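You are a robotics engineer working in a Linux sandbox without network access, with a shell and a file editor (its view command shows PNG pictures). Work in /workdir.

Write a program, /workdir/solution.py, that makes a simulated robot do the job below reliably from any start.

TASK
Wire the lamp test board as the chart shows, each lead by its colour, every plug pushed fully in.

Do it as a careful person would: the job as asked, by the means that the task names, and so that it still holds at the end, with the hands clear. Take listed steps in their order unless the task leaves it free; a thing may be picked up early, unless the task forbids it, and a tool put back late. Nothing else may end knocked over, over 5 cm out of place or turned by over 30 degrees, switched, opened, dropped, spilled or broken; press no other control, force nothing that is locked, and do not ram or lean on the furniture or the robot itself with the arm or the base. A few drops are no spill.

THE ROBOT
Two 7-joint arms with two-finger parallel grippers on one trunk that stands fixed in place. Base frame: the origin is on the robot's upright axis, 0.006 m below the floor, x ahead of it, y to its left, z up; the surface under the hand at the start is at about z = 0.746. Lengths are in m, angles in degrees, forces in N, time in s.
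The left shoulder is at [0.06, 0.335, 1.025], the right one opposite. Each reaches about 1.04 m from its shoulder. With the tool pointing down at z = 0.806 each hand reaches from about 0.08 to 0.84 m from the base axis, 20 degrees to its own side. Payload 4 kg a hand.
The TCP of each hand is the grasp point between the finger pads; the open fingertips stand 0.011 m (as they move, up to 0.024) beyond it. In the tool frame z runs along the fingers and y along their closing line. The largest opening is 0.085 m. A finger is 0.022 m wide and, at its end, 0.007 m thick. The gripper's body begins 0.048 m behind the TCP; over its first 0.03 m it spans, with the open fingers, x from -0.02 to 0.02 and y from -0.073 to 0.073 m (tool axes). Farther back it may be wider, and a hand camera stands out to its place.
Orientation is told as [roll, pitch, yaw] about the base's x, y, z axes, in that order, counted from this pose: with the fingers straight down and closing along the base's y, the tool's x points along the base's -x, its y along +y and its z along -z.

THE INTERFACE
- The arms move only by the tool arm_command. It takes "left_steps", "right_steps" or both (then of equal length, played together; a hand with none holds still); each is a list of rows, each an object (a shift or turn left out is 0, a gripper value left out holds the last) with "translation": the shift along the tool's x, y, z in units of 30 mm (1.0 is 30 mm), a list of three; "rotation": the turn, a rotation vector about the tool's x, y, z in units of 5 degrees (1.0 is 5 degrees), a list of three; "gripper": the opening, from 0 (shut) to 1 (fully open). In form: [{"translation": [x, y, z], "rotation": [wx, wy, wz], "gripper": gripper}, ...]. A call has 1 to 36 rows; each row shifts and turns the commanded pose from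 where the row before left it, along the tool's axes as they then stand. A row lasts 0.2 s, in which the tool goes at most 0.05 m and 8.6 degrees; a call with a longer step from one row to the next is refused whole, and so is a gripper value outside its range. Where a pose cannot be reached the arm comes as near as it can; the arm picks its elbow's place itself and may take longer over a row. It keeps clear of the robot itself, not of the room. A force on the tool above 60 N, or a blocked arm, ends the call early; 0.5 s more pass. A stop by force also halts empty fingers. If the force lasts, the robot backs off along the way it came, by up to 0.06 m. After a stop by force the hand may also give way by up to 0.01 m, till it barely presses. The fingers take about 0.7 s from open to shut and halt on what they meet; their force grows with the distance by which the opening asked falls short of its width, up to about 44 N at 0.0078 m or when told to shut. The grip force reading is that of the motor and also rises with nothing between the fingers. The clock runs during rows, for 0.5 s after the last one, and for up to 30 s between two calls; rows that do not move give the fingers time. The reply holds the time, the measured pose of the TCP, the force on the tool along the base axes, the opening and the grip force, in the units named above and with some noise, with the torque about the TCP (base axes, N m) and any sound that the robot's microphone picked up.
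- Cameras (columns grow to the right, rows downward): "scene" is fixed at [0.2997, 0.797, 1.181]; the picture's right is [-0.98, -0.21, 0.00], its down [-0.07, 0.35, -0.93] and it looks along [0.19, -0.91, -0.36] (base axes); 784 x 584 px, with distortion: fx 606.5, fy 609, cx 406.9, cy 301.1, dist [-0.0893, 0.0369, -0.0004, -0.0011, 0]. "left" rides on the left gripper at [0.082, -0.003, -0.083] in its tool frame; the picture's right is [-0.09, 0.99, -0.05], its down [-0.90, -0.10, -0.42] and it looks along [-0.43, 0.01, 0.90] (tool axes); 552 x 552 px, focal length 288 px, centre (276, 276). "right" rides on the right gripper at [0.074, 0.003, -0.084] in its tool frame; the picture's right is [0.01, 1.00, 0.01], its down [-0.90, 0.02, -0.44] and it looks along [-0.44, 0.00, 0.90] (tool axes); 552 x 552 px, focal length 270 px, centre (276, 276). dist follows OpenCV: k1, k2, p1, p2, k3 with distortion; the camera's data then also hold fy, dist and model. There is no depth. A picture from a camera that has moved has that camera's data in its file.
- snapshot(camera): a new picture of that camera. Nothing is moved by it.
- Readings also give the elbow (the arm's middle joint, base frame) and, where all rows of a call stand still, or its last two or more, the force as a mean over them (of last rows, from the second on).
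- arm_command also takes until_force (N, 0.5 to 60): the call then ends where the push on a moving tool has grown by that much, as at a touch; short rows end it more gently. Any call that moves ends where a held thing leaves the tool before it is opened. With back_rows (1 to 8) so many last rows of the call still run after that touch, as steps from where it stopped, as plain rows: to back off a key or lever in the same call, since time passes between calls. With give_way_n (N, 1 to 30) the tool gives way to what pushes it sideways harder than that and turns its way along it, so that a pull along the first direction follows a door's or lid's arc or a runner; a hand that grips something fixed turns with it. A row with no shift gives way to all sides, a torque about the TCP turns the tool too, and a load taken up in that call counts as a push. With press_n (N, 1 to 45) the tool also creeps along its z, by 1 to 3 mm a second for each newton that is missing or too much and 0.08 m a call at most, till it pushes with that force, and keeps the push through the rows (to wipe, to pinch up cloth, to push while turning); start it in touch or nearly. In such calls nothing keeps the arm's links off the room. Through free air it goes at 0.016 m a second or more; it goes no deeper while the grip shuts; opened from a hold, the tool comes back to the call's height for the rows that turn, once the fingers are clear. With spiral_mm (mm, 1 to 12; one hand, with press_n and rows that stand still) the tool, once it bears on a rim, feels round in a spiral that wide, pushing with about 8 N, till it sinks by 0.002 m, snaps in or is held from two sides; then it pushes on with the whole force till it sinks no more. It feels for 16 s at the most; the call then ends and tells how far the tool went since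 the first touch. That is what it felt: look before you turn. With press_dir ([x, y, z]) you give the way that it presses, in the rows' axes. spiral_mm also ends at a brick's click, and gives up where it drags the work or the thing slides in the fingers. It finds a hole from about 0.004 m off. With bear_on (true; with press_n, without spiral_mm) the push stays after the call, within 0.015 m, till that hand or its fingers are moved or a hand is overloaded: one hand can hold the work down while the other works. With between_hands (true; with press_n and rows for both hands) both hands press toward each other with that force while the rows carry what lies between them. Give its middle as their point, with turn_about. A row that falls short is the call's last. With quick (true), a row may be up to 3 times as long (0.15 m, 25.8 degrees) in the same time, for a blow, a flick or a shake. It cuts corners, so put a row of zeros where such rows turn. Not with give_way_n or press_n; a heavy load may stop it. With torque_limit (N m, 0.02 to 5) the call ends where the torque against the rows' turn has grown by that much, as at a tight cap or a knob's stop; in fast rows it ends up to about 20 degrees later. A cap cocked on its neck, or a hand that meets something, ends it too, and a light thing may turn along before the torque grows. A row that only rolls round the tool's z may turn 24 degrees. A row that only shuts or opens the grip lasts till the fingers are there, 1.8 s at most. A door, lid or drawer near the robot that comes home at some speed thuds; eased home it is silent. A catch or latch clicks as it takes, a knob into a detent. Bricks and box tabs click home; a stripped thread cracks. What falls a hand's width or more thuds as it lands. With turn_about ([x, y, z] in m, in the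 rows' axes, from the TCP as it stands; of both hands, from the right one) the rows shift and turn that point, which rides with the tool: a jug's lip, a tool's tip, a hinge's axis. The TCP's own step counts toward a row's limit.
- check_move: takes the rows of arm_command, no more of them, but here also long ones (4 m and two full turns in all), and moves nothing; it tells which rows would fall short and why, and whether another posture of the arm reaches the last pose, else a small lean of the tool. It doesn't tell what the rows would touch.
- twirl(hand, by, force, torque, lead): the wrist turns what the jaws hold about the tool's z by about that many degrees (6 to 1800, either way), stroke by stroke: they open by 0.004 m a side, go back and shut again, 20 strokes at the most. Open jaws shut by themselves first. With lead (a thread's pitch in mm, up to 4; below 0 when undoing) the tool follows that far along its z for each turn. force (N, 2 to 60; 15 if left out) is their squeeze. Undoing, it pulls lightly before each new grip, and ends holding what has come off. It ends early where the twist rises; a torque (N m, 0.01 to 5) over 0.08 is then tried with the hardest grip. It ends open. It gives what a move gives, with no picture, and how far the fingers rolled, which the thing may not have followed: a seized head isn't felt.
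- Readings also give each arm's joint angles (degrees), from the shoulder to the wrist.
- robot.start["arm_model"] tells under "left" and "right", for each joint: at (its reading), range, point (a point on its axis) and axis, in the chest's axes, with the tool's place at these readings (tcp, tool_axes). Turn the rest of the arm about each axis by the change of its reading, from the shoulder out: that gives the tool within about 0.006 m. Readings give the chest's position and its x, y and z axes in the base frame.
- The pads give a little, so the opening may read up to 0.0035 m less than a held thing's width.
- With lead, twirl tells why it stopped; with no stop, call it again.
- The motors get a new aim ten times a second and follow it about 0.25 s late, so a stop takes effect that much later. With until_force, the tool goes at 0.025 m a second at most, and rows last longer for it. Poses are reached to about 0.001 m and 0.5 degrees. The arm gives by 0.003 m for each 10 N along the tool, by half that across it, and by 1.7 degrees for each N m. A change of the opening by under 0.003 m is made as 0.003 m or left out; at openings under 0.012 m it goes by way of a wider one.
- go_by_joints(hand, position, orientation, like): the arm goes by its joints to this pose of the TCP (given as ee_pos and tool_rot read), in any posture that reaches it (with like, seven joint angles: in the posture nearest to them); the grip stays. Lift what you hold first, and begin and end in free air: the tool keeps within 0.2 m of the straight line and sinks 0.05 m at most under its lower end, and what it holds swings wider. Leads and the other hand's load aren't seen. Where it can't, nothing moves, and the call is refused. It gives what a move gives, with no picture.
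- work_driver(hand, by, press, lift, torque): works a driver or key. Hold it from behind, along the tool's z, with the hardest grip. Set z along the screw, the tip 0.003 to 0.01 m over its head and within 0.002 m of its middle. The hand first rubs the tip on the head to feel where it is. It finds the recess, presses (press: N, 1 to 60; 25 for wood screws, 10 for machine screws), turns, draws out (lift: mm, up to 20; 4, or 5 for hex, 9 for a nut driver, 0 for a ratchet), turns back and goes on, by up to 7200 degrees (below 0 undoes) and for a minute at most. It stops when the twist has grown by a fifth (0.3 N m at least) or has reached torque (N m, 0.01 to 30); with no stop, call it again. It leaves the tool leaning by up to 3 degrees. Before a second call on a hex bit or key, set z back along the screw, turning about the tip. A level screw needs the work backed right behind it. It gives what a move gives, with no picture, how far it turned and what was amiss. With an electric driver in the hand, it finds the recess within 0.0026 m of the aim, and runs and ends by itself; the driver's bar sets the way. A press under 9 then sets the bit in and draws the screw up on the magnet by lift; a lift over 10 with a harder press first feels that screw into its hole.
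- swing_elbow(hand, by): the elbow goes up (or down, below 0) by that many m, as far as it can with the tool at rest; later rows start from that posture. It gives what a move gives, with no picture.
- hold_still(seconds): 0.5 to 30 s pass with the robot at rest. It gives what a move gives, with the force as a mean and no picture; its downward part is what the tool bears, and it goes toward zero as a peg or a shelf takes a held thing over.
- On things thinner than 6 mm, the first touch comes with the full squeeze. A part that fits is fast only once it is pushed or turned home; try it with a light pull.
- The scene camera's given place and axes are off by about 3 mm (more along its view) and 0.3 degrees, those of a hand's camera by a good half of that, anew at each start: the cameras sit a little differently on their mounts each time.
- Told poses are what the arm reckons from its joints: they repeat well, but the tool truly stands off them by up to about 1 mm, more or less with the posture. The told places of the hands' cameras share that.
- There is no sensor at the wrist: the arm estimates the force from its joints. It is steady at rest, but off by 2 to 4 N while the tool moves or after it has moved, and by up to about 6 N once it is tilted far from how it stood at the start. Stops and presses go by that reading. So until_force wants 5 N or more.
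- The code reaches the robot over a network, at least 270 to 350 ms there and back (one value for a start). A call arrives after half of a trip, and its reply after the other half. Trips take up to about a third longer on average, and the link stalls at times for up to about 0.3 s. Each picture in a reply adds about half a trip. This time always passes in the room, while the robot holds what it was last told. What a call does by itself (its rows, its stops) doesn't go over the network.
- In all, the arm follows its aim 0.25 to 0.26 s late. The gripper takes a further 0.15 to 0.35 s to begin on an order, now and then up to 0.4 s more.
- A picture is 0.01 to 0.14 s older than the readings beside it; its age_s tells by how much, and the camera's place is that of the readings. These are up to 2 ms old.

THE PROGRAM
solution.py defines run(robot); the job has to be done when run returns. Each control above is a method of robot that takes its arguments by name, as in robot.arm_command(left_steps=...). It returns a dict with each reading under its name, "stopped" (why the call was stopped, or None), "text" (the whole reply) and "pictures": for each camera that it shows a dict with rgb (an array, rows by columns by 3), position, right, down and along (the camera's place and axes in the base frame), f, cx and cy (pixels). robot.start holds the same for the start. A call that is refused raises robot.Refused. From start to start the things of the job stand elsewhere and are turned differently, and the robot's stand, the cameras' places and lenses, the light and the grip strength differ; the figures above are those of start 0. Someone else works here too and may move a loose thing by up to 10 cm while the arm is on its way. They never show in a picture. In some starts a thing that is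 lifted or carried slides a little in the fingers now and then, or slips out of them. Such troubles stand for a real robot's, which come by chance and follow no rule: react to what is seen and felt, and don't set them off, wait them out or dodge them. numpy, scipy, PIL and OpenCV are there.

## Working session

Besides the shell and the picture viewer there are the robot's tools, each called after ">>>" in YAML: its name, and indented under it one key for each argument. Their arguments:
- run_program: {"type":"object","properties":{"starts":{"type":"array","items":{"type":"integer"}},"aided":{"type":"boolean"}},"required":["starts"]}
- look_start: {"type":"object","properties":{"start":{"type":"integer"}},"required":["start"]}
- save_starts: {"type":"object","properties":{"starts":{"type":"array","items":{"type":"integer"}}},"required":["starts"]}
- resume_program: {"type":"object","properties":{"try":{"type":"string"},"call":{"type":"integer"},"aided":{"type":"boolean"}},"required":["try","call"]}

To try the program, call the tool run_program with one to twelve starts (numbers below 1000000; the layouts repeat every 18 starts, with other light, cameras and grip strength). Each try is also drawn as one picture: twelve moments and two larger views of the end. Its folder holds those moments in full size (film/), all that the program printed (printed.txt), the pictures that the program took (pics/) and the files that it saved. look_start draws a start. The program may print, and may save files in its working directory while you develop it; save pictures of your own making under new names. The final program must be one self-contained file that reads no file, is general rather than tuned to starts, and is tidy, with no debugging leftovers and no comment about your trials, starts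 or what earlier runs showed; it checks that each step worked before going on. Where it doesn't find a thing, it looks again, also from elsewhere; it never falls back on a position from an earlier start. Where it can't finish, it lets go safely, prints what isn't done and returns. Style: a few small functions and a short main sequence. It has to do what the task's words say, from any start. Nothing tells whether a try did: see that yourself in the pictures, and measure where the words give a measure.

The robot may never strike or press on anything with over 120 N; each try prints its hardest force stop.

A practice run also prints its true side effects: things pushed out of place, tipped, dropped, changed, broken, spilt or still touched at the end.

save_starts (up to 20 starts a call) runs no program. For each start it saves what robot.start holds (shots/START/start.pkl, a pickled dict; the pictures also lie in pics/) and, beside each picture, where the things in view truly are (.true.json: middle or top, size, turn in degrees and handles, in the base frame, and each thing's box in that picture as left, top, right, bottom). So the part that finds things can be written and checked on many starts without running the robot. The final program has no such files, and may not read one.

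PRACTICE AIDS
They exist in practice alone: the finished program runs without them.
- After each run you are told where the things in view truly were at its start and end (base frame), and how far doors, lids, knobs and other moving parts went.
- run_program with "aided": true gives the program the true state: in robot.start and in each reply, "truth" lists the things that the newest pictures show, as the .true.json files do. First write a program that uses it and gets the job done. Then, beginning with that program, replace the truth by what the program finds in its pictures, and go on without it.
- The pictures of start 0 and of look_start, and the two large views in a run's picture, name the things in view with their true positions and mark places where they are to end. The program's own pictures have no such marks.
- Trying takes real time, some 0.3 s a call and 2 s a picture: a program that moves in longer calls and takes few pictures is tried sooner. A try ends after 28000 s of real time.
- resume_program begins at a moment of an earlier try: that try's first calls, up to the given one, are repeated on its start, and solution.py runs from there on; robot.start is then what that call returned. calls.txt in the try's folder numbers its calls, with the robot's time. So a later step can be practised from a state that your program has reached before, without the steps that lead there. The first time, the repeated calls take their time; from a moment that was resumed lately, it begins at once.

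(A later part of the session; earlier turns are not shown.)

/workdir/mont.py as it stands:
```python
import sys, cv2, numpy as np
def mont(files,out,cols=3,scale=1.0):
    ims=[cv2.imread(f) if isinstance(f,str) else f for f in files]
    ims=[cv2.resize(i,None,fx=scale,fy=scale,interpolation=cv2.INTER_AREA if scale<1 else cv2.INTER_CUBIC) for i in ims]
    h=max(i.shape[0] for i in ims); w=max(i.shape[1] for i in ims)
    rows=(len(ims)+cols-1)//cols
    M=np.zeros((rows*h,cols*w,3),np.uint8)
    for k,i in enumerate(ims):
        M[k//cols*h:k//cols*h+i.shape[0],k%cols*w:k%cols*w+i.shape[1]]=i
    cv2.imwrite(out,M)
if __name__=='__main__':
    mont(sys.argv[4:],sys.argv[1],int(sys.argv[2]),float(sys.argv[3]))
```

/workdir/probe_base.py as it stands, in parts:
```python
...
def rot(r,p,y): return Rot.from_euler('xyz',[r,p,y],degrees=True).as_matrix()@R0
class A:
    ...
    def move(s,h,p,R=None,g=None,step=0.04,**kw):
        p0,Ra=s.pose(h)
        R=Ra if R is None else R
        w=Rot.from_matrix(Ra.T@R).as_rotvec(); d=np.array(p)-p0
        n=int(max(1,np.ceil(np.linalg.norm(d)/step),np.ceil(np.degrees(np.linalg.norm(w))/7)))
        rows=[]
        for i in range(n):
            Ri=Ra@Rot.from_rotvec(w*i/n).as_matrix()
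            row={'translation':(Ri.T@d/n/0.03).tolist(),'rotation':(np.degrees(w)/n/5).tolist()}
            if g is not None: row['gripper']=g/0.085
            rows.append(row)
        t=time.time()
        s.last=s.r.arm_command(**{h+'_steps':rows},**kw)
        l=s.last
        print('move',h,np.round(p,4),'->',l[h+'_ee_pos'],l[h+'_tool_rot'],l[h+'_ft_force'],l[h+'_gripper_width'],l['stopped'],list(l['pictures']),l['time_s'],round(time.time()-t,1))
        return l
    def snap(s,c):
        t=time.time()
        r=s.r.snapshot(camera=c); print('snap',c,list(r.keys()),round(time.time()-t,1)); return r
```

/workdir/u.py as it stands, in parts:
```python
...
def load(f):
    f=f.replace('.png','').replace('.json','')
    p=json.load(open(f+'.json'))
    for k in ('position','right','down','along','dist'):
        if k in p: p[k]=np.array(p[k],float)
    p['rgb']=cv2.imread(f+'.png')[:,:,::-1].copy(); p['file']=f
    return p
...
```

```bash
cd /workdir; head -14 runs/003_start0/printed.txt | cut -c1-150; ls runs/003_start0/pics/*.png; python3 mont.py v/a.png 3 0.8 $(ls runs/003_start0/pics/*.png | tail -9); python3 mont.py v/b.png 3 0.7 shots/{18,36,54,19,20,21}/pics/000_scene.png
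```

```text
move left [0.52 0.22 0.8 ] -> [0.5197, 0.2207, 0.7998] [0.0, -11.9, 0.2] [-1.0, -1.3, -0.1] 0.0248 None [] 2.4 1.4
raw {} 1 {} -> [0.5195, 0.2204, 0.8006] [0.0, -12.0, 0.1] [-0.7, -1.7, -0.2] 0.0248 0.0 None 3.5 []
raw {} 1 {} -> [0.5194, 0.2204, 0.8005] [0.0, -12.0, 0.1] [-0.6, -1.7, -0.2] 0.0248 0.1 None 4.6 []
raw {'translation': [0, 0.01, 0]} 1 {} -> [0.5194, 0.2204, 0.8005] [0.0, -12.0, 0.1] [-0.6, -1.8, -0.2] 0.0248 0.0 None 5.7 []
raw {'translation': [0, 0.01, 0]} 1 {} -> [0.5194, 0.2204, 0.8005] [0.0, -12.0, 0.1] [-0.6, -1.8, -0.2] 0.0248 0.0 None 6.7 []
raw {'translation': [0, 0.01, 0]} 1 {} -> [0.5193, 0.2213, 0.8003] [0.0, -12.0, 0.1] [0.3, -2.0, -1.4] 0.0248 0.0 None 7.8 []
raw {'translation': [0, 0.01, 0]} 1 {} -> [0.5193, 0.2212, 0.8004] [0.0, -12.0, 0.1] [0.3, -2.0, -1.4] 0.0248 0.0 None 8.9 []
raw {'translation': [0, 0.01, 0]} 1 {} -> [0.5193, 0.2212, 0.8004] [0.0, -12.0, 0.1] [0.3, -2.0, -1.4] 0.0248 0.0 None 10.0 []
raw {'translation': [0, -0.01, 0]} 1 {} -> [0.5193, 0.2212, 0.8004] [0.0, -12.0, 0.1] [0.3, -2.0, -1.4] 0.0248 0.0 None 11.1 []
raw {'translation': [0, -0.01, 0]} 1 {} -> [0.5193, 0.2212, 0.8004] [0.0, -12.0, 0.1] [0.3, -2.0, -1.4] 0.0248 0.1 None 12.1 []
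raw {'translation': [0, -0.01, 0]} 1 {} -> [0.5193, 0.2212, 0.8004] [0.0, -12.0, 0.1] [0.4, -2.0, -1.3] 0.0248 0.0 None 13.2 []
raw {'translation': [0, -0.01, 0]} 1 {} -> [0.5196, 0.2205, 0.7998] [0.0, -12.0, 0.1] [1.4, -0.4, -0.8] 0.0248 0.1 None 14.2 []
raw {'translation': [0, -0.01, 0]} 1 {} -> [0.5196, 0.2205, 0.7996] [0.0, -12.0, 0.1] [1.2, -0.7, 0.2] 0.0248 0.0 None 15.3 []
move left [0.52  0.22  0.755] -> [0.5196, 0.2203, 0.7714] [0.0, -12.0, 0.1] [-1.4, -2.2, 0.9] 0.0248 stopped in row 12 (left hand): the force on the t
runs/003_start0/pics/000_left.png
runs/003_start0/pics/000_right.png
runs/003_start0/pics/000_scene.png
runs/003_start0/pics/020_left.png
runs/003_start0/pics/029_left.png
runs/003_start0/pics/031_left.png
runs/003_start0/pics/033_left.png
runs/003_start0/pics/036_left.png
runs/003_start0/pics/037_scene.png
runs/003_start0/pics/039_left.png
runs/003_start0/pics/040_scene.png
runs/003_start0/pics/042_right.png
runs/003_start0/pics/043_scene.png
```

View /workdir/v/a.png

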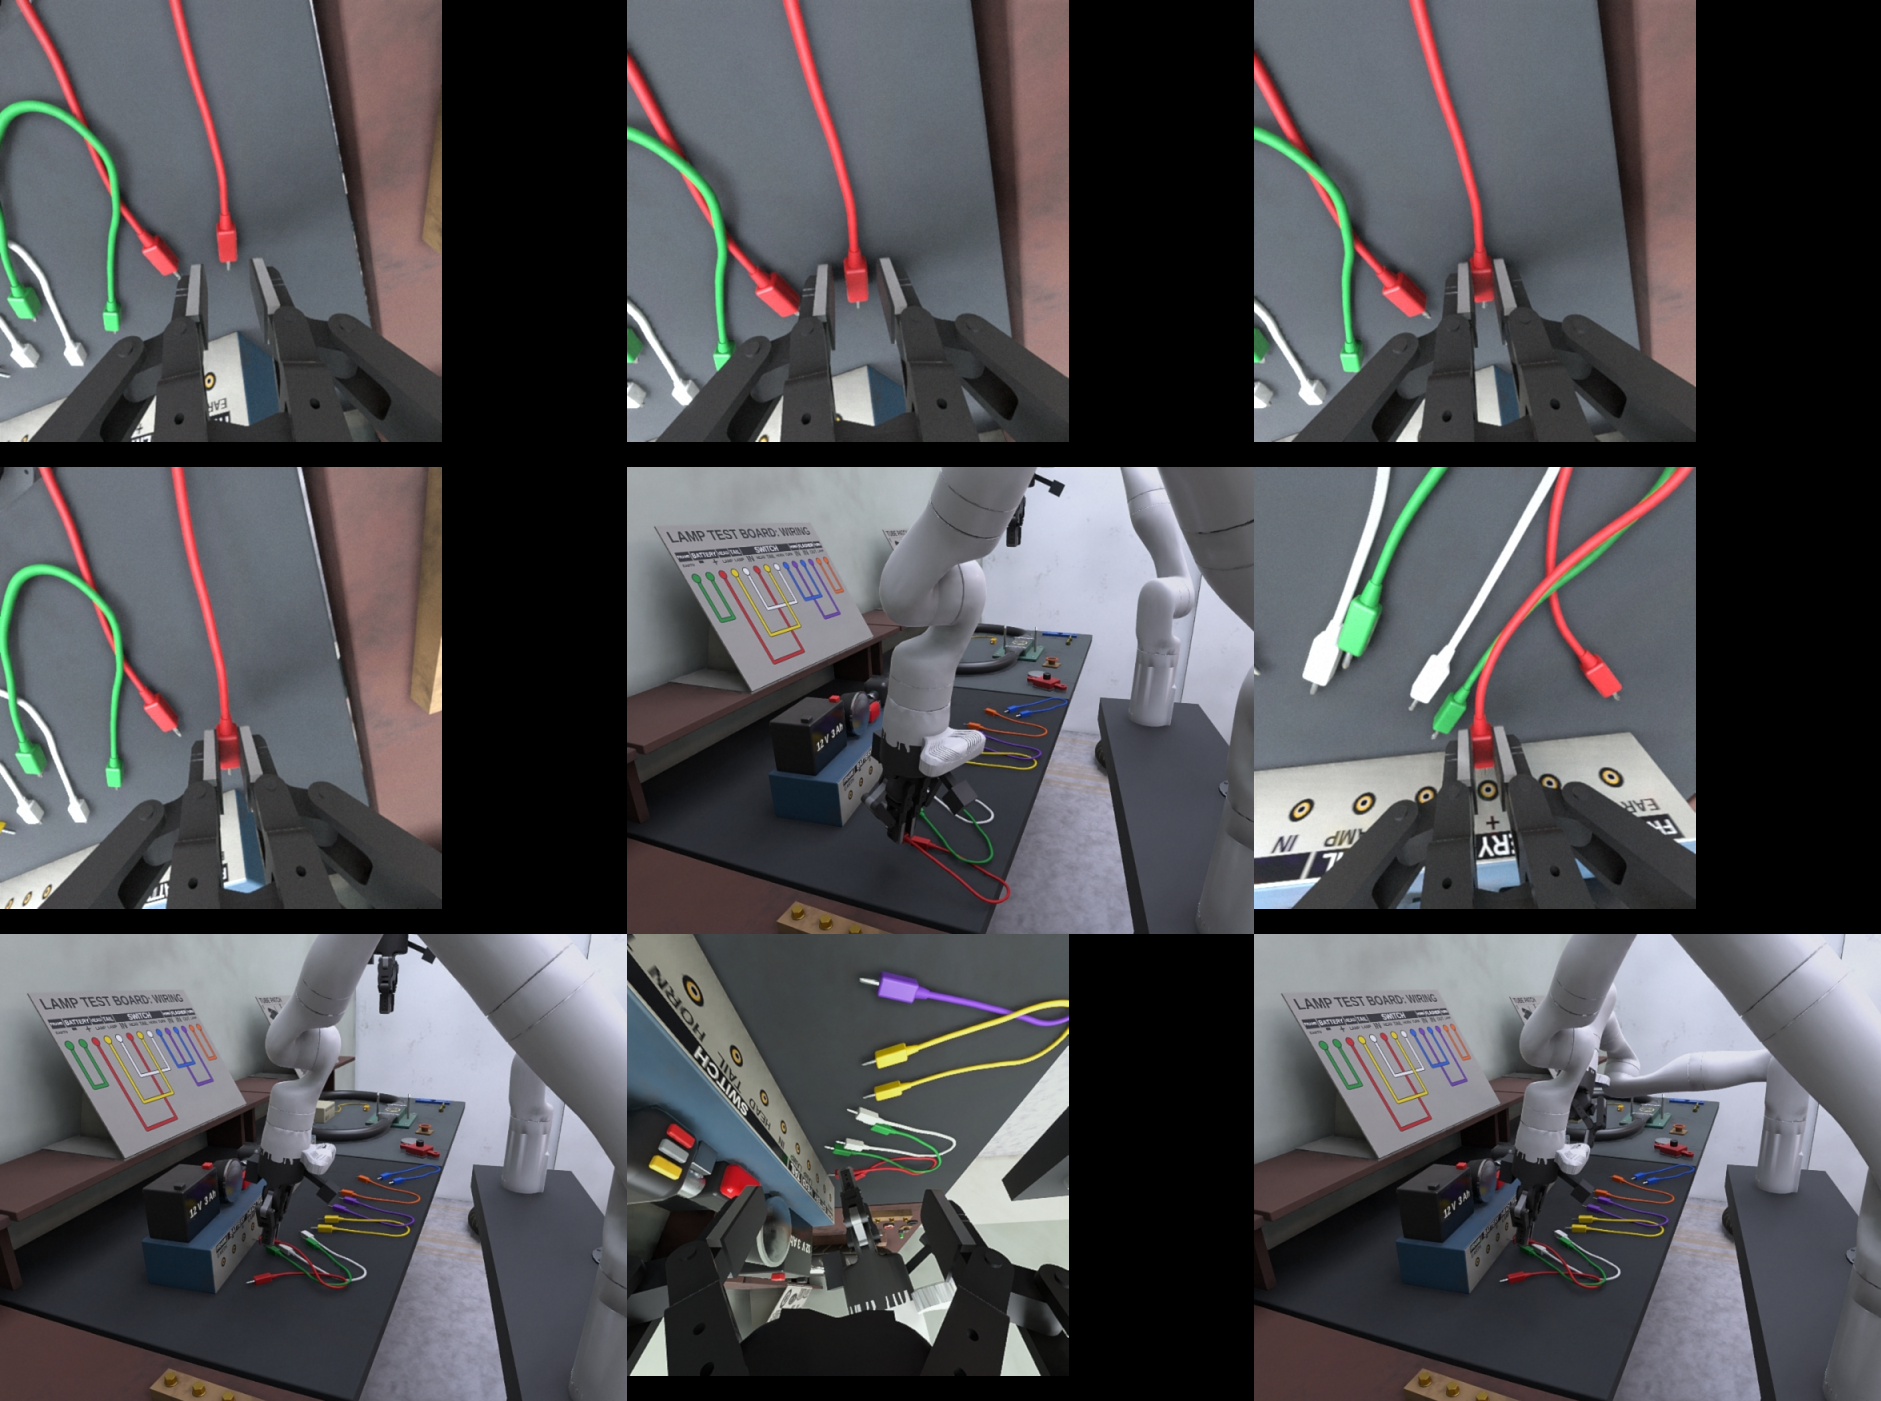

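View /workdir/v/b.png

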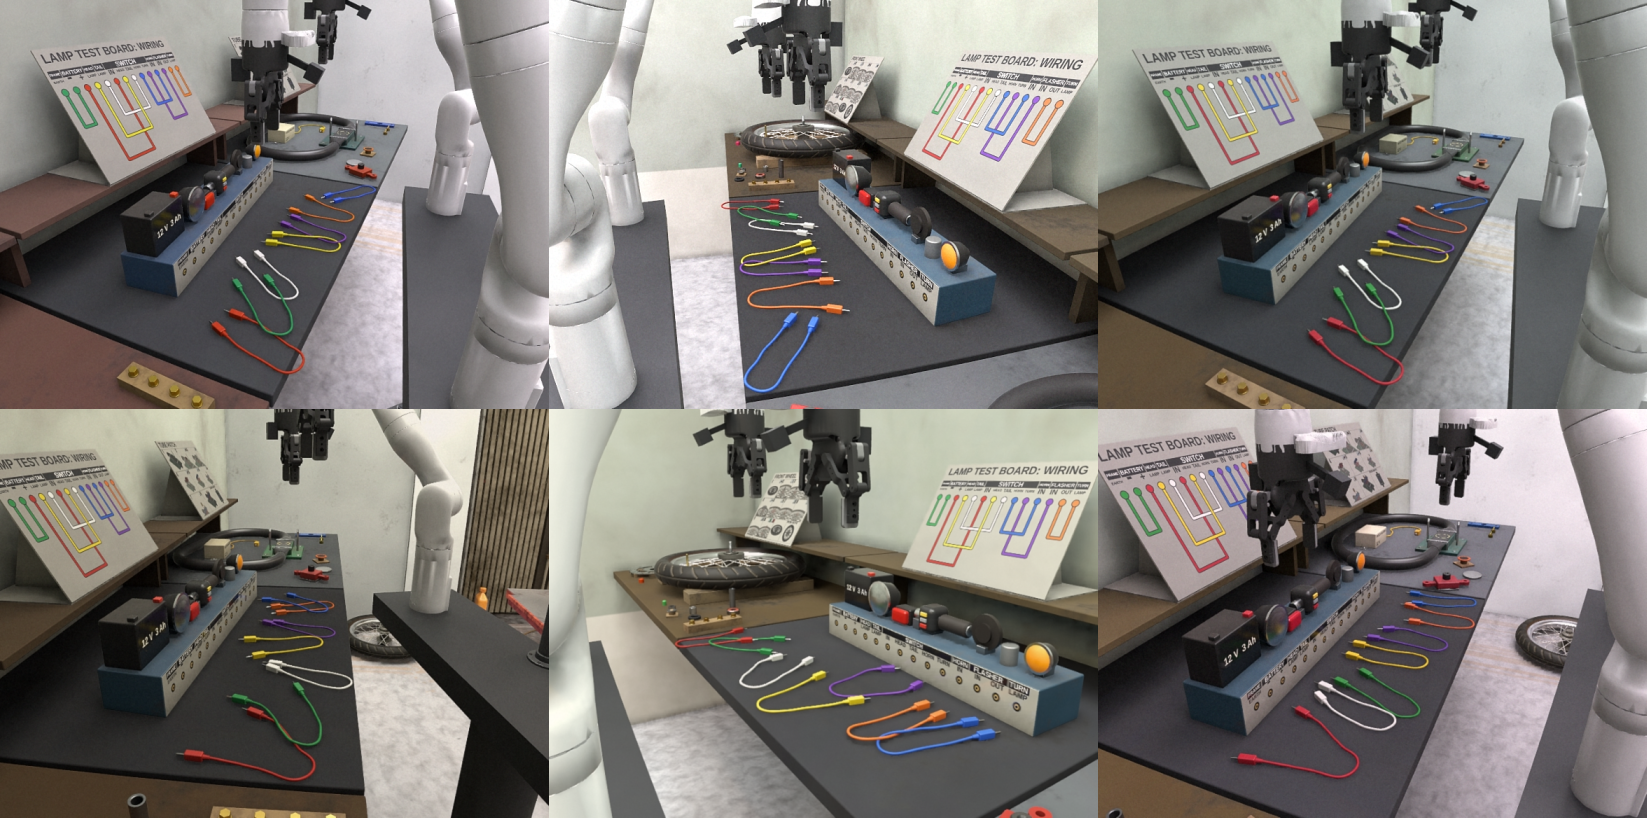

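```bash
cd /workdir; tail -8 runs/003_start0/calls.txt; cat probe_base.py > solution.py; cat >> solution.py <<'E'
def run(robot):
    a=A(robot)
    def raw(rows,**kw):
        a.last=l=robot.arm_command(left_steps=rows,**kw)
        print('raw',len(rows),kw,'->',l['left_ee_pos'],l['left_tool_rot'],l['left_ft_force'],l['left_gripper_width'],l['left_grip_force'],l['stopped'],l['time_s'],[x for x in l['text'].split('\n') if not x.startswith(('left','right','chest','time'))])
        return l
    R=rot(0,-12,-1.6);n=np.array([0.9996,-0.0279,0])
    def rel(d,k=1,**kw): return raw([{'translation':(R.T@np.array(d)/k/0.03).tolist()}]*k+[{},{}],**kw)
    rel([0,0,0.001])
    rel(n*0.012,2);a.snap('left');a.snap('right')
    for i in range(14):
        l=rel(n*0.002)
        if i in(2,5,9,13): a.snap('left');a.snap('right')
        if l['left_ft_force'][0]<-40: break
    rel(-n*0.003)
    raw([{'gripper':0.3}]);a.snap('left');a.snap('right')
E
```

```text
30 37.7 s snapshot
31 38.2 s snapshot
32 41.2 s arm_command
33 41.6 s snapshot
34 42.2 s snapshot
35 46.6 s arm_command
36 47.0 s snapshot
37 47.6 s snapshot
```

>>> resume_program:
  try: "003_start0"
  call: 35
  aided: true

```text
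start 0: the program ran to its end; ended at 81 s after 30 calls; force stops 0; side effects: the hand isn't clear of lb red lead a; picture: runs/005_start0/film.png
truly, at the start (base frame, m): red lead middle [0.385, 0.305, 0.749]; red plug middle [0.482, 0.289, 0.752], turned -120.0 degrees; red plug middle [0.465, 0.247, 0.752], turned -101.0 degrees; green lead middle [0.406, 0.224, 0.752]; green plug middle [0.493, 0.165, 0.752], turned -137.0 degrees; green plug middle [0.438, 0.133, 0.752], turned -137.0 degrees; white lead middle [0.426, 0.131, 0.749]; white plug middle [0.514, 0.086, 0.752], turned -130.0 degrees; white plug middle [0.484, 0.051, 0.752], turned -130.0 degrees; yellow lead middle [0.375, -0.034, 0.75]; yellow plug middle [0.473, -0.006, 0.752], turned -84.0 degrees; yellow plug middle [0.468, -0.047, 0.752], turned -83.0 degrees; purple lead middle [0.365, -0.086, 0.75]; purple plug middle [0.462, -0.1, 0.752], turned -113.0 degrees; purple plug middle [0.447, -0.144, 0.752], turned -112.0 degrees; orange lead middle [0.357, -0.199, 0.749]
truly, at the end (base frame, m): red lead middle [0.48, 0.133, 0.759]; red plug middle [0.576, 0.112, 0.783], turned -92.0 degrees; red plug middle [0.559, 0.161, 0.752], turned -51.0 degrees; green lead middle [0.442, 0.129, 0.754]; green plug middle [0.543, 0.087, 0.752], turned -119.0 degrees; green plug middle [0.486, 0.048, 0.752], turned -128.0 degrees; white lead middle [0.435, 0.104, 0.749]; white plug middle [0.53, 0.08, 0.752], turned -120.0 degrees; white plug middle [0.501, 0.023, 0.752], turned -129.0 degrees; yellow lead middle [0.375, -0.034, 0.75]; yellow plug middle [0.473, -0.006, 0.752], turned -84.0 degrees; yellow plug middle [0.468, -0.047, 0.752], turned -83.0 degrees; purple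 lead middle [0.365, -0.086, 0.75]; purple plug middle [0.462, -0.1, 0.752], turned -113.0 degrees; purple plug middle [0.447, -0.144, 0.752], turned -112.0 degrees; orange lead middle [0.357, -0.199, 0.749]
[-0.9, -0.9, 0.7] 0.0115 43.9 None 48.1 []
raw 4 {} -> [0.5515, 0.1123, 0.8031] [-0.1, -11.8, -1.7] [0.7, -1.9, -0.1] 0.0115 43.3 None 49.8 []
snap left ['stopped', 'text', 'taken', 'truth', 'pictures'] 0.9
snap right ['stopped', 'text', 'taken', 'truth', 'pictures'] 1.2
raw 3 {} -> [0.5532, 0.1114, 0.8034] [-0.1, -11.8, -1.7] [-1.4, -2.4, -0.3] 0.0115 43.8 None 52.4 []
raw 3 {} -> [0.5545, 0.1123, 0.8036] [-0.1, -11.8, -1.7] [-3.5, -0.7, 1.3] 0.0115 43.8 None 53.8 []
raw 3 {} -> [0.5562, 0.1129, 0.8045] [0.0, -11.8, -1.6] [-4.3, -0.3, 2.1] 0.0115 44.0 None 55.3 []
snap left ['stopped', 'text', 'taken', 'truth', 'pictures'] 0.9
snap right ['stopped', 'text', 'taken', 'truth', 'pictures'] 1.1
raw 3 {} -> [0.5573, 0.1127, 0.8046] [0.1, -11.7, -1.6] [-7.0, 0.5, 3.9] 0.012 43.6 None 57.9 []
raw 3 {} -> [0.5579, 0.1127, 0.8045] [0.1, -11.6, -1.7] [-8.3, 0.6, 3.9] 0.012 43.8 None 59.4 []
raw 3 {} -> [0.5604, 0.1128, 0.8046] [0.1, -11.6, -1.7] [-8.0, 1.7, 3.3] 0.012 44.0 None 60.8 []
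snap left ['stopped', 'text', 'taken', 'truth', 'pictures'] 1.5
snap right ['stopped', 'text', 'taken', 'truth', 'pictures'] 1.0
raw 3 {} -> [0.5607, 0.1128, 0.8047] [0.1, -11.5, -1.7] [-10.4, 2.1, 4.6] 0.012 44.0 None 63.4 []
raw 3 {} -> [0.5616, 0.1127, 0.8047] [0.2, -11.4, -1.7] [-12.2, 2.3, 5.4] 0.012 44.0 None 64.9 []
raw 3 {} -> [0.5621, 0.1127, 0.8048] [0.3, -11.2, -1.7] [-15.8, 2.6, 6.5] 0.012 43.5 None 66.3 []
raw 3 {} -> [0.5623, 0.1127, 0.8047] [0.3, -11.0, -1.8] [-18.4, 2.9, 7.3] 0.012 44.0 None 67.8 []
snap left ['stopped', 'text', 'taken', 'truth', 'pictures'] 0.9
snap right ['stopped', 'text', 'taken', 'truth', 'pictures'] 1.0
raw 3 {} -> [0.563, 0.1126, 0.8049] [0.4, -10.9, -1.7] [-20.2, 4.1, 8.6] 0.012 43.7 None 70.4 []
raw 3 {} -> [0.5631, 0.1126, 0.805] [0.4, -10.7, -1.8] [-22.5, 4.1, 10.1] 0.012 44.1 None 71.8 []
raw 3 {} -> [0.5632, 0.1125, 0.805] [0.5, -10.6, -1.8] [-26.9, 5.6, 13.2] 0.012 43.4 None 73.3 []
raw 3 {} -> [0.5665, 0.1124, 0.805] [0.5, -10.6, -1.8] [-26.1, 4.9, 9.9] 0.012 44.3 None 74.8 ['heard: snap']
snap left ['stopped', 'text', 'taken', 'truth', 'pictures'] 1.5
snap right ['stopped', 'text', 'taken', 'truth', 'pictures'] 1.1
raw 3 {} -> [0.5676, 0.1124, 0.8046] [0.3, -11.0, -1.8] [-19.1, 3.4, 6.2] 0.012 43.5 None 77.3 []
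raw 1 {} -> [0.5676, 0.1124, 0.8047] [0.3, -11.0, -1.9] [-0.9, -1.1, -1.4] 0.0256 0.0 None 79.4 []
snap left ['stopped', 'text', 'taken', 'truth', 'pictures'] 0.7
snap right ['stopped', 'text', 'taken', 'truth', 'pictures'] 0.7
```

```bash
cd /workdir; python3 - <<'E'
from u import *
fs=sorted(glob.glob('runs/005_start0/pics/*left.png'))[-7:]
gs=sorted(glob.glob('runs/005_start0/pics/*right.png'))[-7:]
a=[cv2.imread(f)[300:440,240:340] for f in ['runs/003_start0/pics/039_left.png']+fs]
b=[cv2.resize(cv2.imread(f)[260:330,240:290],None,fx=2,fy=2,interpolation=cv2.INTER_CUBIC) for f in ['runs/003_start0/pics/042_right.png']+gs]
mont(a+b,'v/a.png',8,2.4)
E
```

```text
(no output)
```

View /workdir/v/a.png

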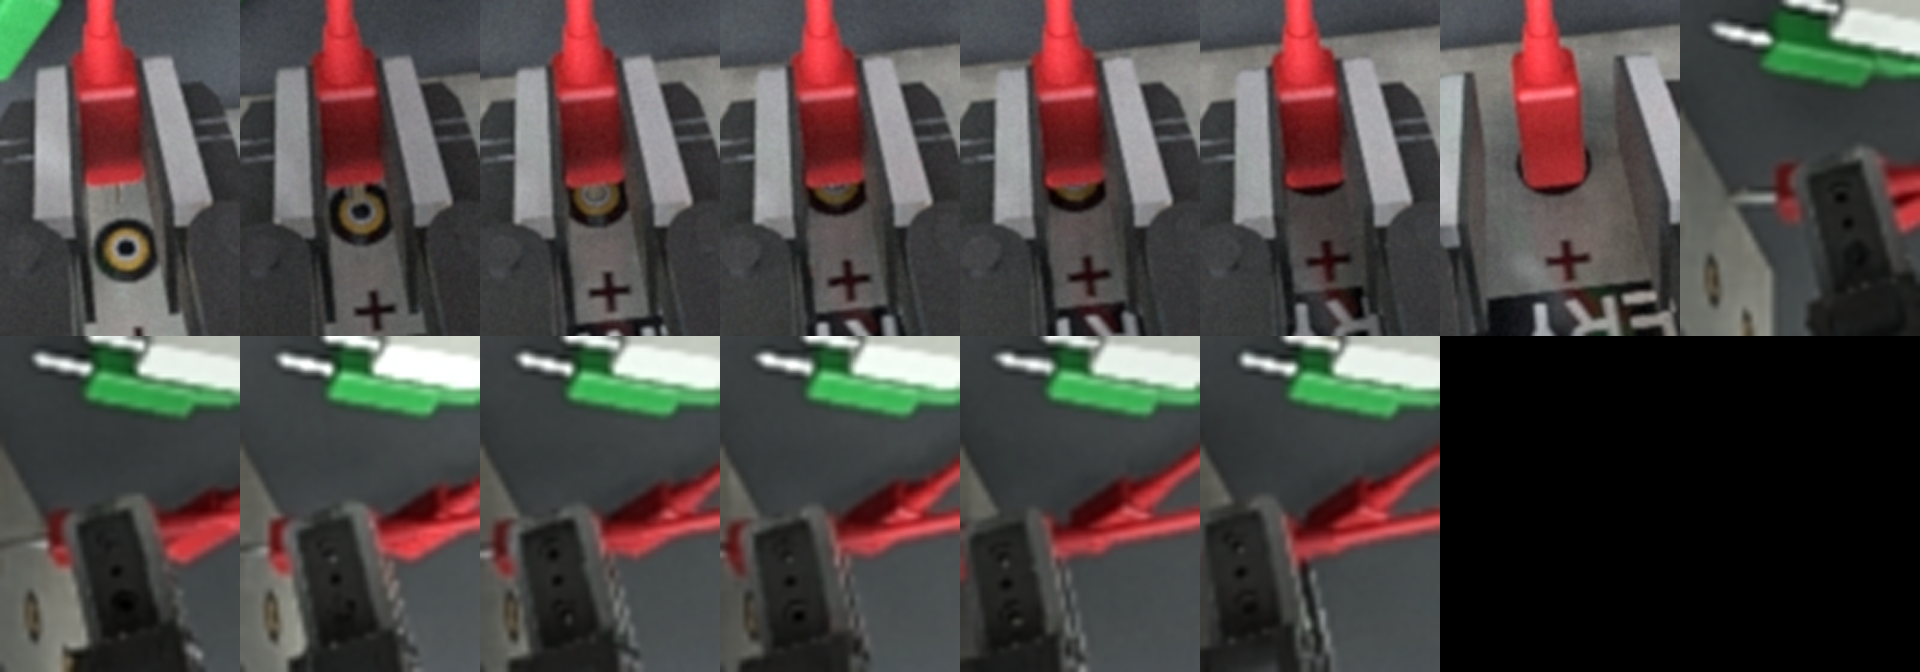

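```bash
cd /workdir; cat probe_base.py > solution.py; cat >> solution.py <<'E'
def run(robot):
    a=A(robot)
    def raw(rows,tag='',**kw):
        a.last=l=robot.arm_command(left_steps=rows,**kw)
        if tag: print(tag,l['left_ee_pos'],l['left_tool_rot'],l['left_ft_force'],l['left_gripper_width'],(l['stopped'] or '')[:18],[x for x in l['text'].split('\n') if x.startswith('heard')])
        return l
    R=rot(0,-12,-1.6);n=np.array([0.9996,-0.0279,0])
    def rel(d,k=1,tag='',**kw): return raw([{'translation':(R.T@np.array(d)/k/0.03).tolist()}]*k+[{}],tag,**kw)
    rel(n*0.008+[0,0.0012,0.0022])
    for dy,dz in [(0,0),(1.5,0),(2.5,0),(3.5,0),(-1.5,0),(-2.5,0),(-3.5,0),(0,1.5),(0,2.5),(0,3.5),(0,-1.5),(0,-2.5),(0,-3.5)]:
        o=np.array([0,dy,dz])/1000
        l=rel(o); p=l['left_ee_pos']
        rel(n*0.014,7,f'{dy,dz} {p}')
        rel(-n*0.018,4)
        rel(n*0.004-o)
    rel(-n*0.05,3)
    for i in range(5):
        rel([0,0,0.05],4); a.snap('scene')
    rel([0,0,-0.1],8); a.snap('scene')
    rel([0,0,-0.08],8); a.snap('scene')
    rel([0,0,-0.07],8); a.snap('scene');a.snap('left')
E
sed -i "s/    R=rot(0,-12,-1.6);n=/    a.move('right',[0.45,-0.25,1.0],rot(0,0,0))\n    R=rot(0,-12,-1.6);n=/" solution.py
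python3 - <<'E'
import json,glob
S=set()
for f in glob.glob('/workdir/shots/*/pics/*.true.json'):
    for t in json.load(open(f))['things']:
        if 'size' in t: S.add(tuple(t['size']))
print(S)
for s in range(36):
    T=json.load(open(f'/workdir/shots/{s}/pics/000_scene.true.json'))['things']
    print(s,[(t['name'][0],t['tilt'],t['centre'][2]) for t in T if 'size' in t and abs(t['tilt']-90)>2],min(t['centre'][2] for t in T if 'size' in t))
E
```

```text
{(0.011, 0.011, 0.049), (0.012, 0.012, 0.051), (0.011, 0.011, 0.048), (0.011, 0.011, 0.05), (0.012, 0.012, 0.05), (0.012, 0.012, 0.052)}
0 [] 0.752
1 [('g', 87, 0.748)] 0.747
2 [] 0.748
3 [] 0.742
4 [] 0.747
5 [('y', 86, 0.741)] 0.74
6 [('g', 87, 0.747), ('w', 87, 0.747)] 0.747
7 [('g', 87, 0.751), ('p', 94, 0.754)] 0.75
8 [] 0.754
9 [] 0.747
10 [] 0.739
11 [('g', 86, 0.749), ('y', 86, 0.749)] 0.748
12 [('r', 81, 0.746)] 0.743
13 [] 0.738
14 [] 0.738
15 [('w', 86, 0.745)] 0.744
16 [] 0.746
17 [] 0.74
18 [] 0.752
19 [('g', 87, 0.748)] 0.747
20 [] 0.748
21 [] 0.742
22 [] 0.747
23 [('y', 85, 0.741)] 0.74
24 [('g', 86, 0.747), ('w', 87, 0.747)] 0.747
25 [('g', 87, 0.751), ('p', 94, 0.754)] 0.75
26 [] 0.754
27 [] 0.747
28 [] 0.739
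29 [('g', 86, 0.749), ('y', 86, 0.749)] 0.748
30 [('r', 81, 0.746)] 0.743
31 [] 0.738
32 [] 0.738
33 [('w', 87, 0.745)] 0.744
34 [] 0.746
35 [] 0.74
```

>>> resume_program:
  try: "003_start0"
  call: 35
  aided: true

```text
start 0: the program ran to its end; ended at 165 s after 72 calls; force stops 0; side effects: lb red lead a is still touched; picture: runs/006_start0/film.png
truly, at the start (base frame, m): red lead middle [0.385, 0.305, 0.749]; red plug middle [0.482, 0.289, 0.752], turned -120.0 degrees; red plug middle [0.465, 0.247, 0.752], turned -101.0 degrees; green lead middle [0.406, 0.224, 0.752]; green plug middle [0.493, 0.165, 0.752], turned -137.0 degrees; green plug middle [0.438, 0.133, 0.752], turned -137.0 degrees; white lead middle [0.426, 0.131, 0.749]; white plug middle [0.514, 0.086, 0.752], turned -130.0 degrees; white plug middle [0.484, 0.051, 0.752], turned -130.0 degrees; yellow lead middle [0.375, -0.034, 0.75]; yellow plug middle [0.473, -0.006, 0.752], turned -84.0 degrees; yellow plug middle [0.468, -0.047, 0.752], turned -83.0 degrees; purple lead middle [0.365, -0.086, 0.75]; purple plug middle [0.462, -0.1, 0.752], turned -113.0 degrees; purple plug middle [0.447, -0.144, 0.752], turned -112.0 degrees; orange lead middle [0.357, -0.199, 0.749]
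truly, at the end (base frame, m): red lead middle [0.419, 0.096, 0.761]; red plug middle [0.511, 0.113, 0.783], turned -92.0 degrees; red plug middle [0.497, 0.137, 0.754], turned -40.0 degrees; green lead middle [0.394, 0.094, 0.751]; green plug middle [0.494, 0.106, 0.752], turned -96.0 degrees; green plug middle [0.482, 0.05, 0.752], turned -99.0 degrees; white lead middle [0.422, 0.093, 0.749]; white plug middle [0.521, 0.083, 0.752], turned -110.0 degrees; white plug middle [0.498, 0.025, 0.752], turned -118.0 degrees; yellow lead middle [0.375, -0.034, 0.75]; yellow plug middle [0.473, -0.006, 0.752], turned -84.0 degrees; yellow plug middle [0.468, -0.047, 0.752], turned -83.0 degrees; purple lead middle [0.365, -0.086, 0.75]; purple plug middle [0.462, -0.1, 0.752], turned -113.0 degrees; purple plug middle [0.447, -0.144, 0.752], turned -112.0 degrees; orange lead middle [0.357, -0.199, 0.749]
move right [ 0.45 -0.25  1.  ] -> [0.4496, -0.2504, 1.0003] [0.2, 0.1, -0.2] [0.0, -0.9, 2.0] 0.0851 None [] 50.0 3.8
(0, 0) [0.5469, 0.113, 0.8043] [0.5574, 0.1128, 0.8046] [0.0, -11.5, -1.8] [-7.4, -2.0, 2.2] 0.0115  []
(1.5, 0) [0.5481, 0.1147, 0.8043] [0.5575, 0.1133, 0.8046] [-0.1, -11.5, -1.9] [-9.4, -2.0, 3.2] 0.0115  []
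(2.5, 0) [0.5476, 0.1151, 0.8047] [0.5574, 0.1135, 0.8046] [-0.2, -11.5, -2.0] [-9.5, -2.9, 2.3] 0.0115  []
(3.5, 0) [0.5484, 0.1162, 0.8044] [0.5541, 0.116, 0.8039] [0.1, -10.9, -1.9] [-15.7, 1.5, 2.1] 0.012  []
(-1.5, 0) [0.5484, 0.1118, 0.8045] [0.5585, 0.1126, 0.8045] [0.2, -11.4, -1.6] [-8.9, 2.0, 4.4] 0.012  []
(-2.5, 0) [0.5486, 0.1101, 0.8045] [0.554, 0.1099, 0.8043] [0.1, -10.9, -2.0] [-15.5, 0.0, 4.6] 0.012  []
(-3.5, 0) [0.5497, 0.11, 0.8045] [0.5541, 0.1089, 0.8039] [0.1, -10.8, -1.9] [-16.0, 0.6, 3.2] 0.012  []
(0, 1.5) [0.5492, 0.1132, 0.806] [0.5593, 0.1127, 0.8046] [0.0, -11.2, -1.8] [-8.2, -0.8, 1.2] 0.012  []
(0, 2.5) [0.5499, 0.1134, 0.8072] [0.5587, 0.113, 0.805] [0.0, -11.0, -1.8] [-9.8, -0.7, 0.0] 0.012  []
(0, 3.5) [0.55, 0.1132, 0.8084] [0.5584, 0.113, 0.8051] [0.0, -10.9, -1.8] [-10.4, -0.4, -2.0] 0.012  []
(0, -1.5) [0.5499, 0.1133, 0.8027] [0.5548, 0.1128, 0.8038] [0.1, -10.8, -1.8] [-18.2, 0.5, 6.3] 0.012  []
(0, -2.5) [0.5503, 0.1127, 0.8021] [0.5543, 0.113, 0.8014] [0.1, -10.6, -1.9] [-20.3, -0.2, 3.2] 0.012  []
(0, -3.5) [0.5507, 0.1128, 0.8011] [0.5545, 0.1125, 0.8009] [0.1, -10.6, -1.9] [-18.7, -0.8, 5.0] 0.012  []
snap scene ['stopped', 'text', 'taken', 'truth', 'pictures'] 1.1
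snap scene ['stopped', 'text', 'taken', 'truth', 'pictures'] 1.9
snap scene ['stopped', 'text', 'taken', 'truth', 'pictures'] 1.8
snap scene ['stopped', 'text', 'taken', 'truth', 'pictures'] 1.7
snap scene ['stopped', 'text', 'taken', 'truth', 'pictures'] 1.6
snap scene ['stopped', 'text', 'taken', 'truth', 'pictures'] 1.7
snap scene ['stopped', 'text', 'taken', 'truth', 'pictures'] 1.2
snap scene ['stopped', 'text', 'taken', 'truth', 'pictures'] 1.3
snap left ['stopped', 'text', 'taken', 'truth', 'pictures'] 0.8
```

```bash
cd /workdir; python3 - <<'E'
from u import *
fs=sorted(glob.glob('runs/006_start0/pics/*scene.png'))[-8:]
a=[cv2.imread(f)[170:480,270:520] for f in fs]
mont(a,'v/a.png',4,1.6)
E
```

```text
(no output)
```

View /workdir/v/a.png

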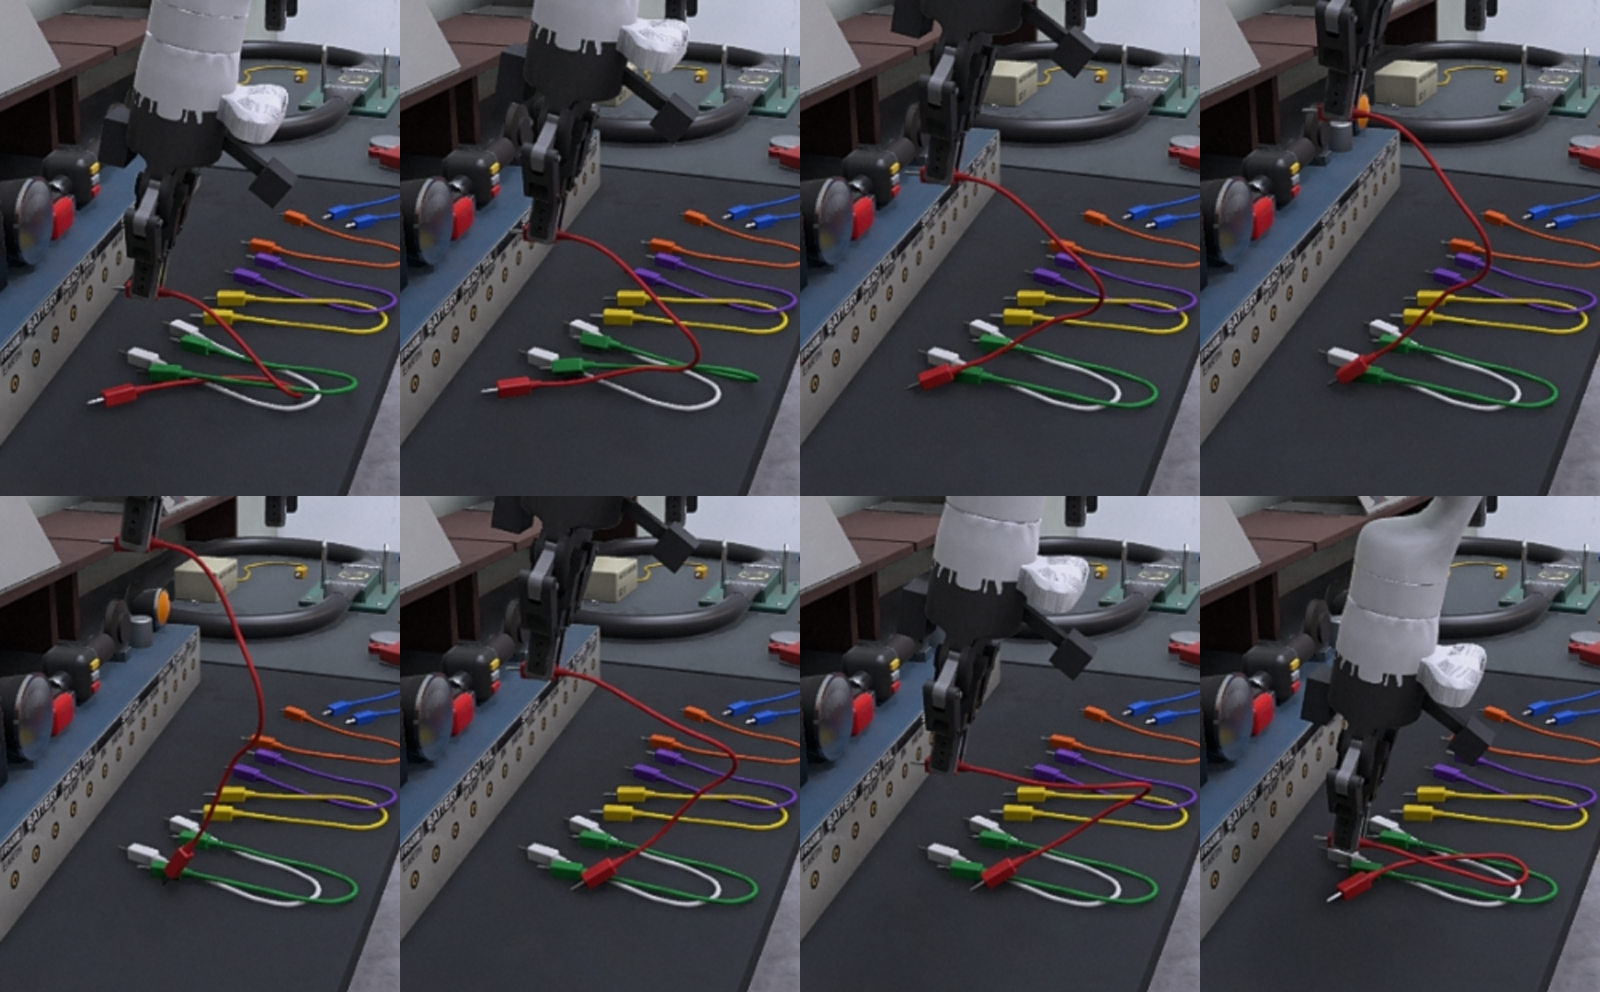

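```bash
cd /workdir
cat probe_base.py > solution.py; sed -i "s/^        print('move'/        0 and print('move'/; s/; print('snap'.*; return r/; return r/" solution.py; cat >> solution.py <<'E'
def run(robot):
    a=A(robot)
    a.move('right',[0.43,-0.15,1.0],rot(0,-30,-10))
    a.move('left',[0.43,0.15,1.0],rot(0,-30,10))
    a.move('right',[0.43,-0.15,1.0],rot(0,-30,-10))
    print(a.last['left_ee_pos'],a.last['right_ee_pos'])
    a.snap('left');a.snap('right')
    a.move('right',[0.43,-0.3,1.0],rot(0,0,0))
    a.move('left',[0.55,0.02,1.13],rot(0,-72,0));a.snap('left');a.snap('right')
    print(a.last['left_ee_pos'],a.last['left_tool_rot'],a.last['left_joint angles'])
E
python3 - <<'E'
import pickle,glob
print({(c,p.get('model')) for f in glob.glob('/workdir/shots/*/start.pkl') for c,p in pickle.load(open(f,'rb'))['pictures'].items()})
import numpy as np
for h in('left','right'):
    o=np.array([(lambda s:s['pictures'][h]['position']-s[h+'_ee_pos'])(pickle.load(open(f,'rb'))) for f in glob.glob('/workdir/shots/*/start.pkl')]);print(o.min(0),o.max(0))
    o=np.array([(lambda s:s['pictures'][h]['along'])(pickle.load(open(f,'rb'))) for f in glob.glob('/workdir/shots/*/start.pkl')]);print(o.min(0),o.max(0))
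E
```

```text
{('right', None), ('scene', 'radial'), ('left', None)}
[-0.0845 -0.0065  0.0814] [-0.0733  0.0051  0.0873]
[ 0.3592 -0.068  -0.9332] [ 0.5072  0.065  -0.861 ]
[-0.084  -0.0058  0.0802] [-0.072   0.006   0.0873]
[ 0.3547 -0.0636 -0.9333] [ 0.5075  0.0654 -0.8611]
```

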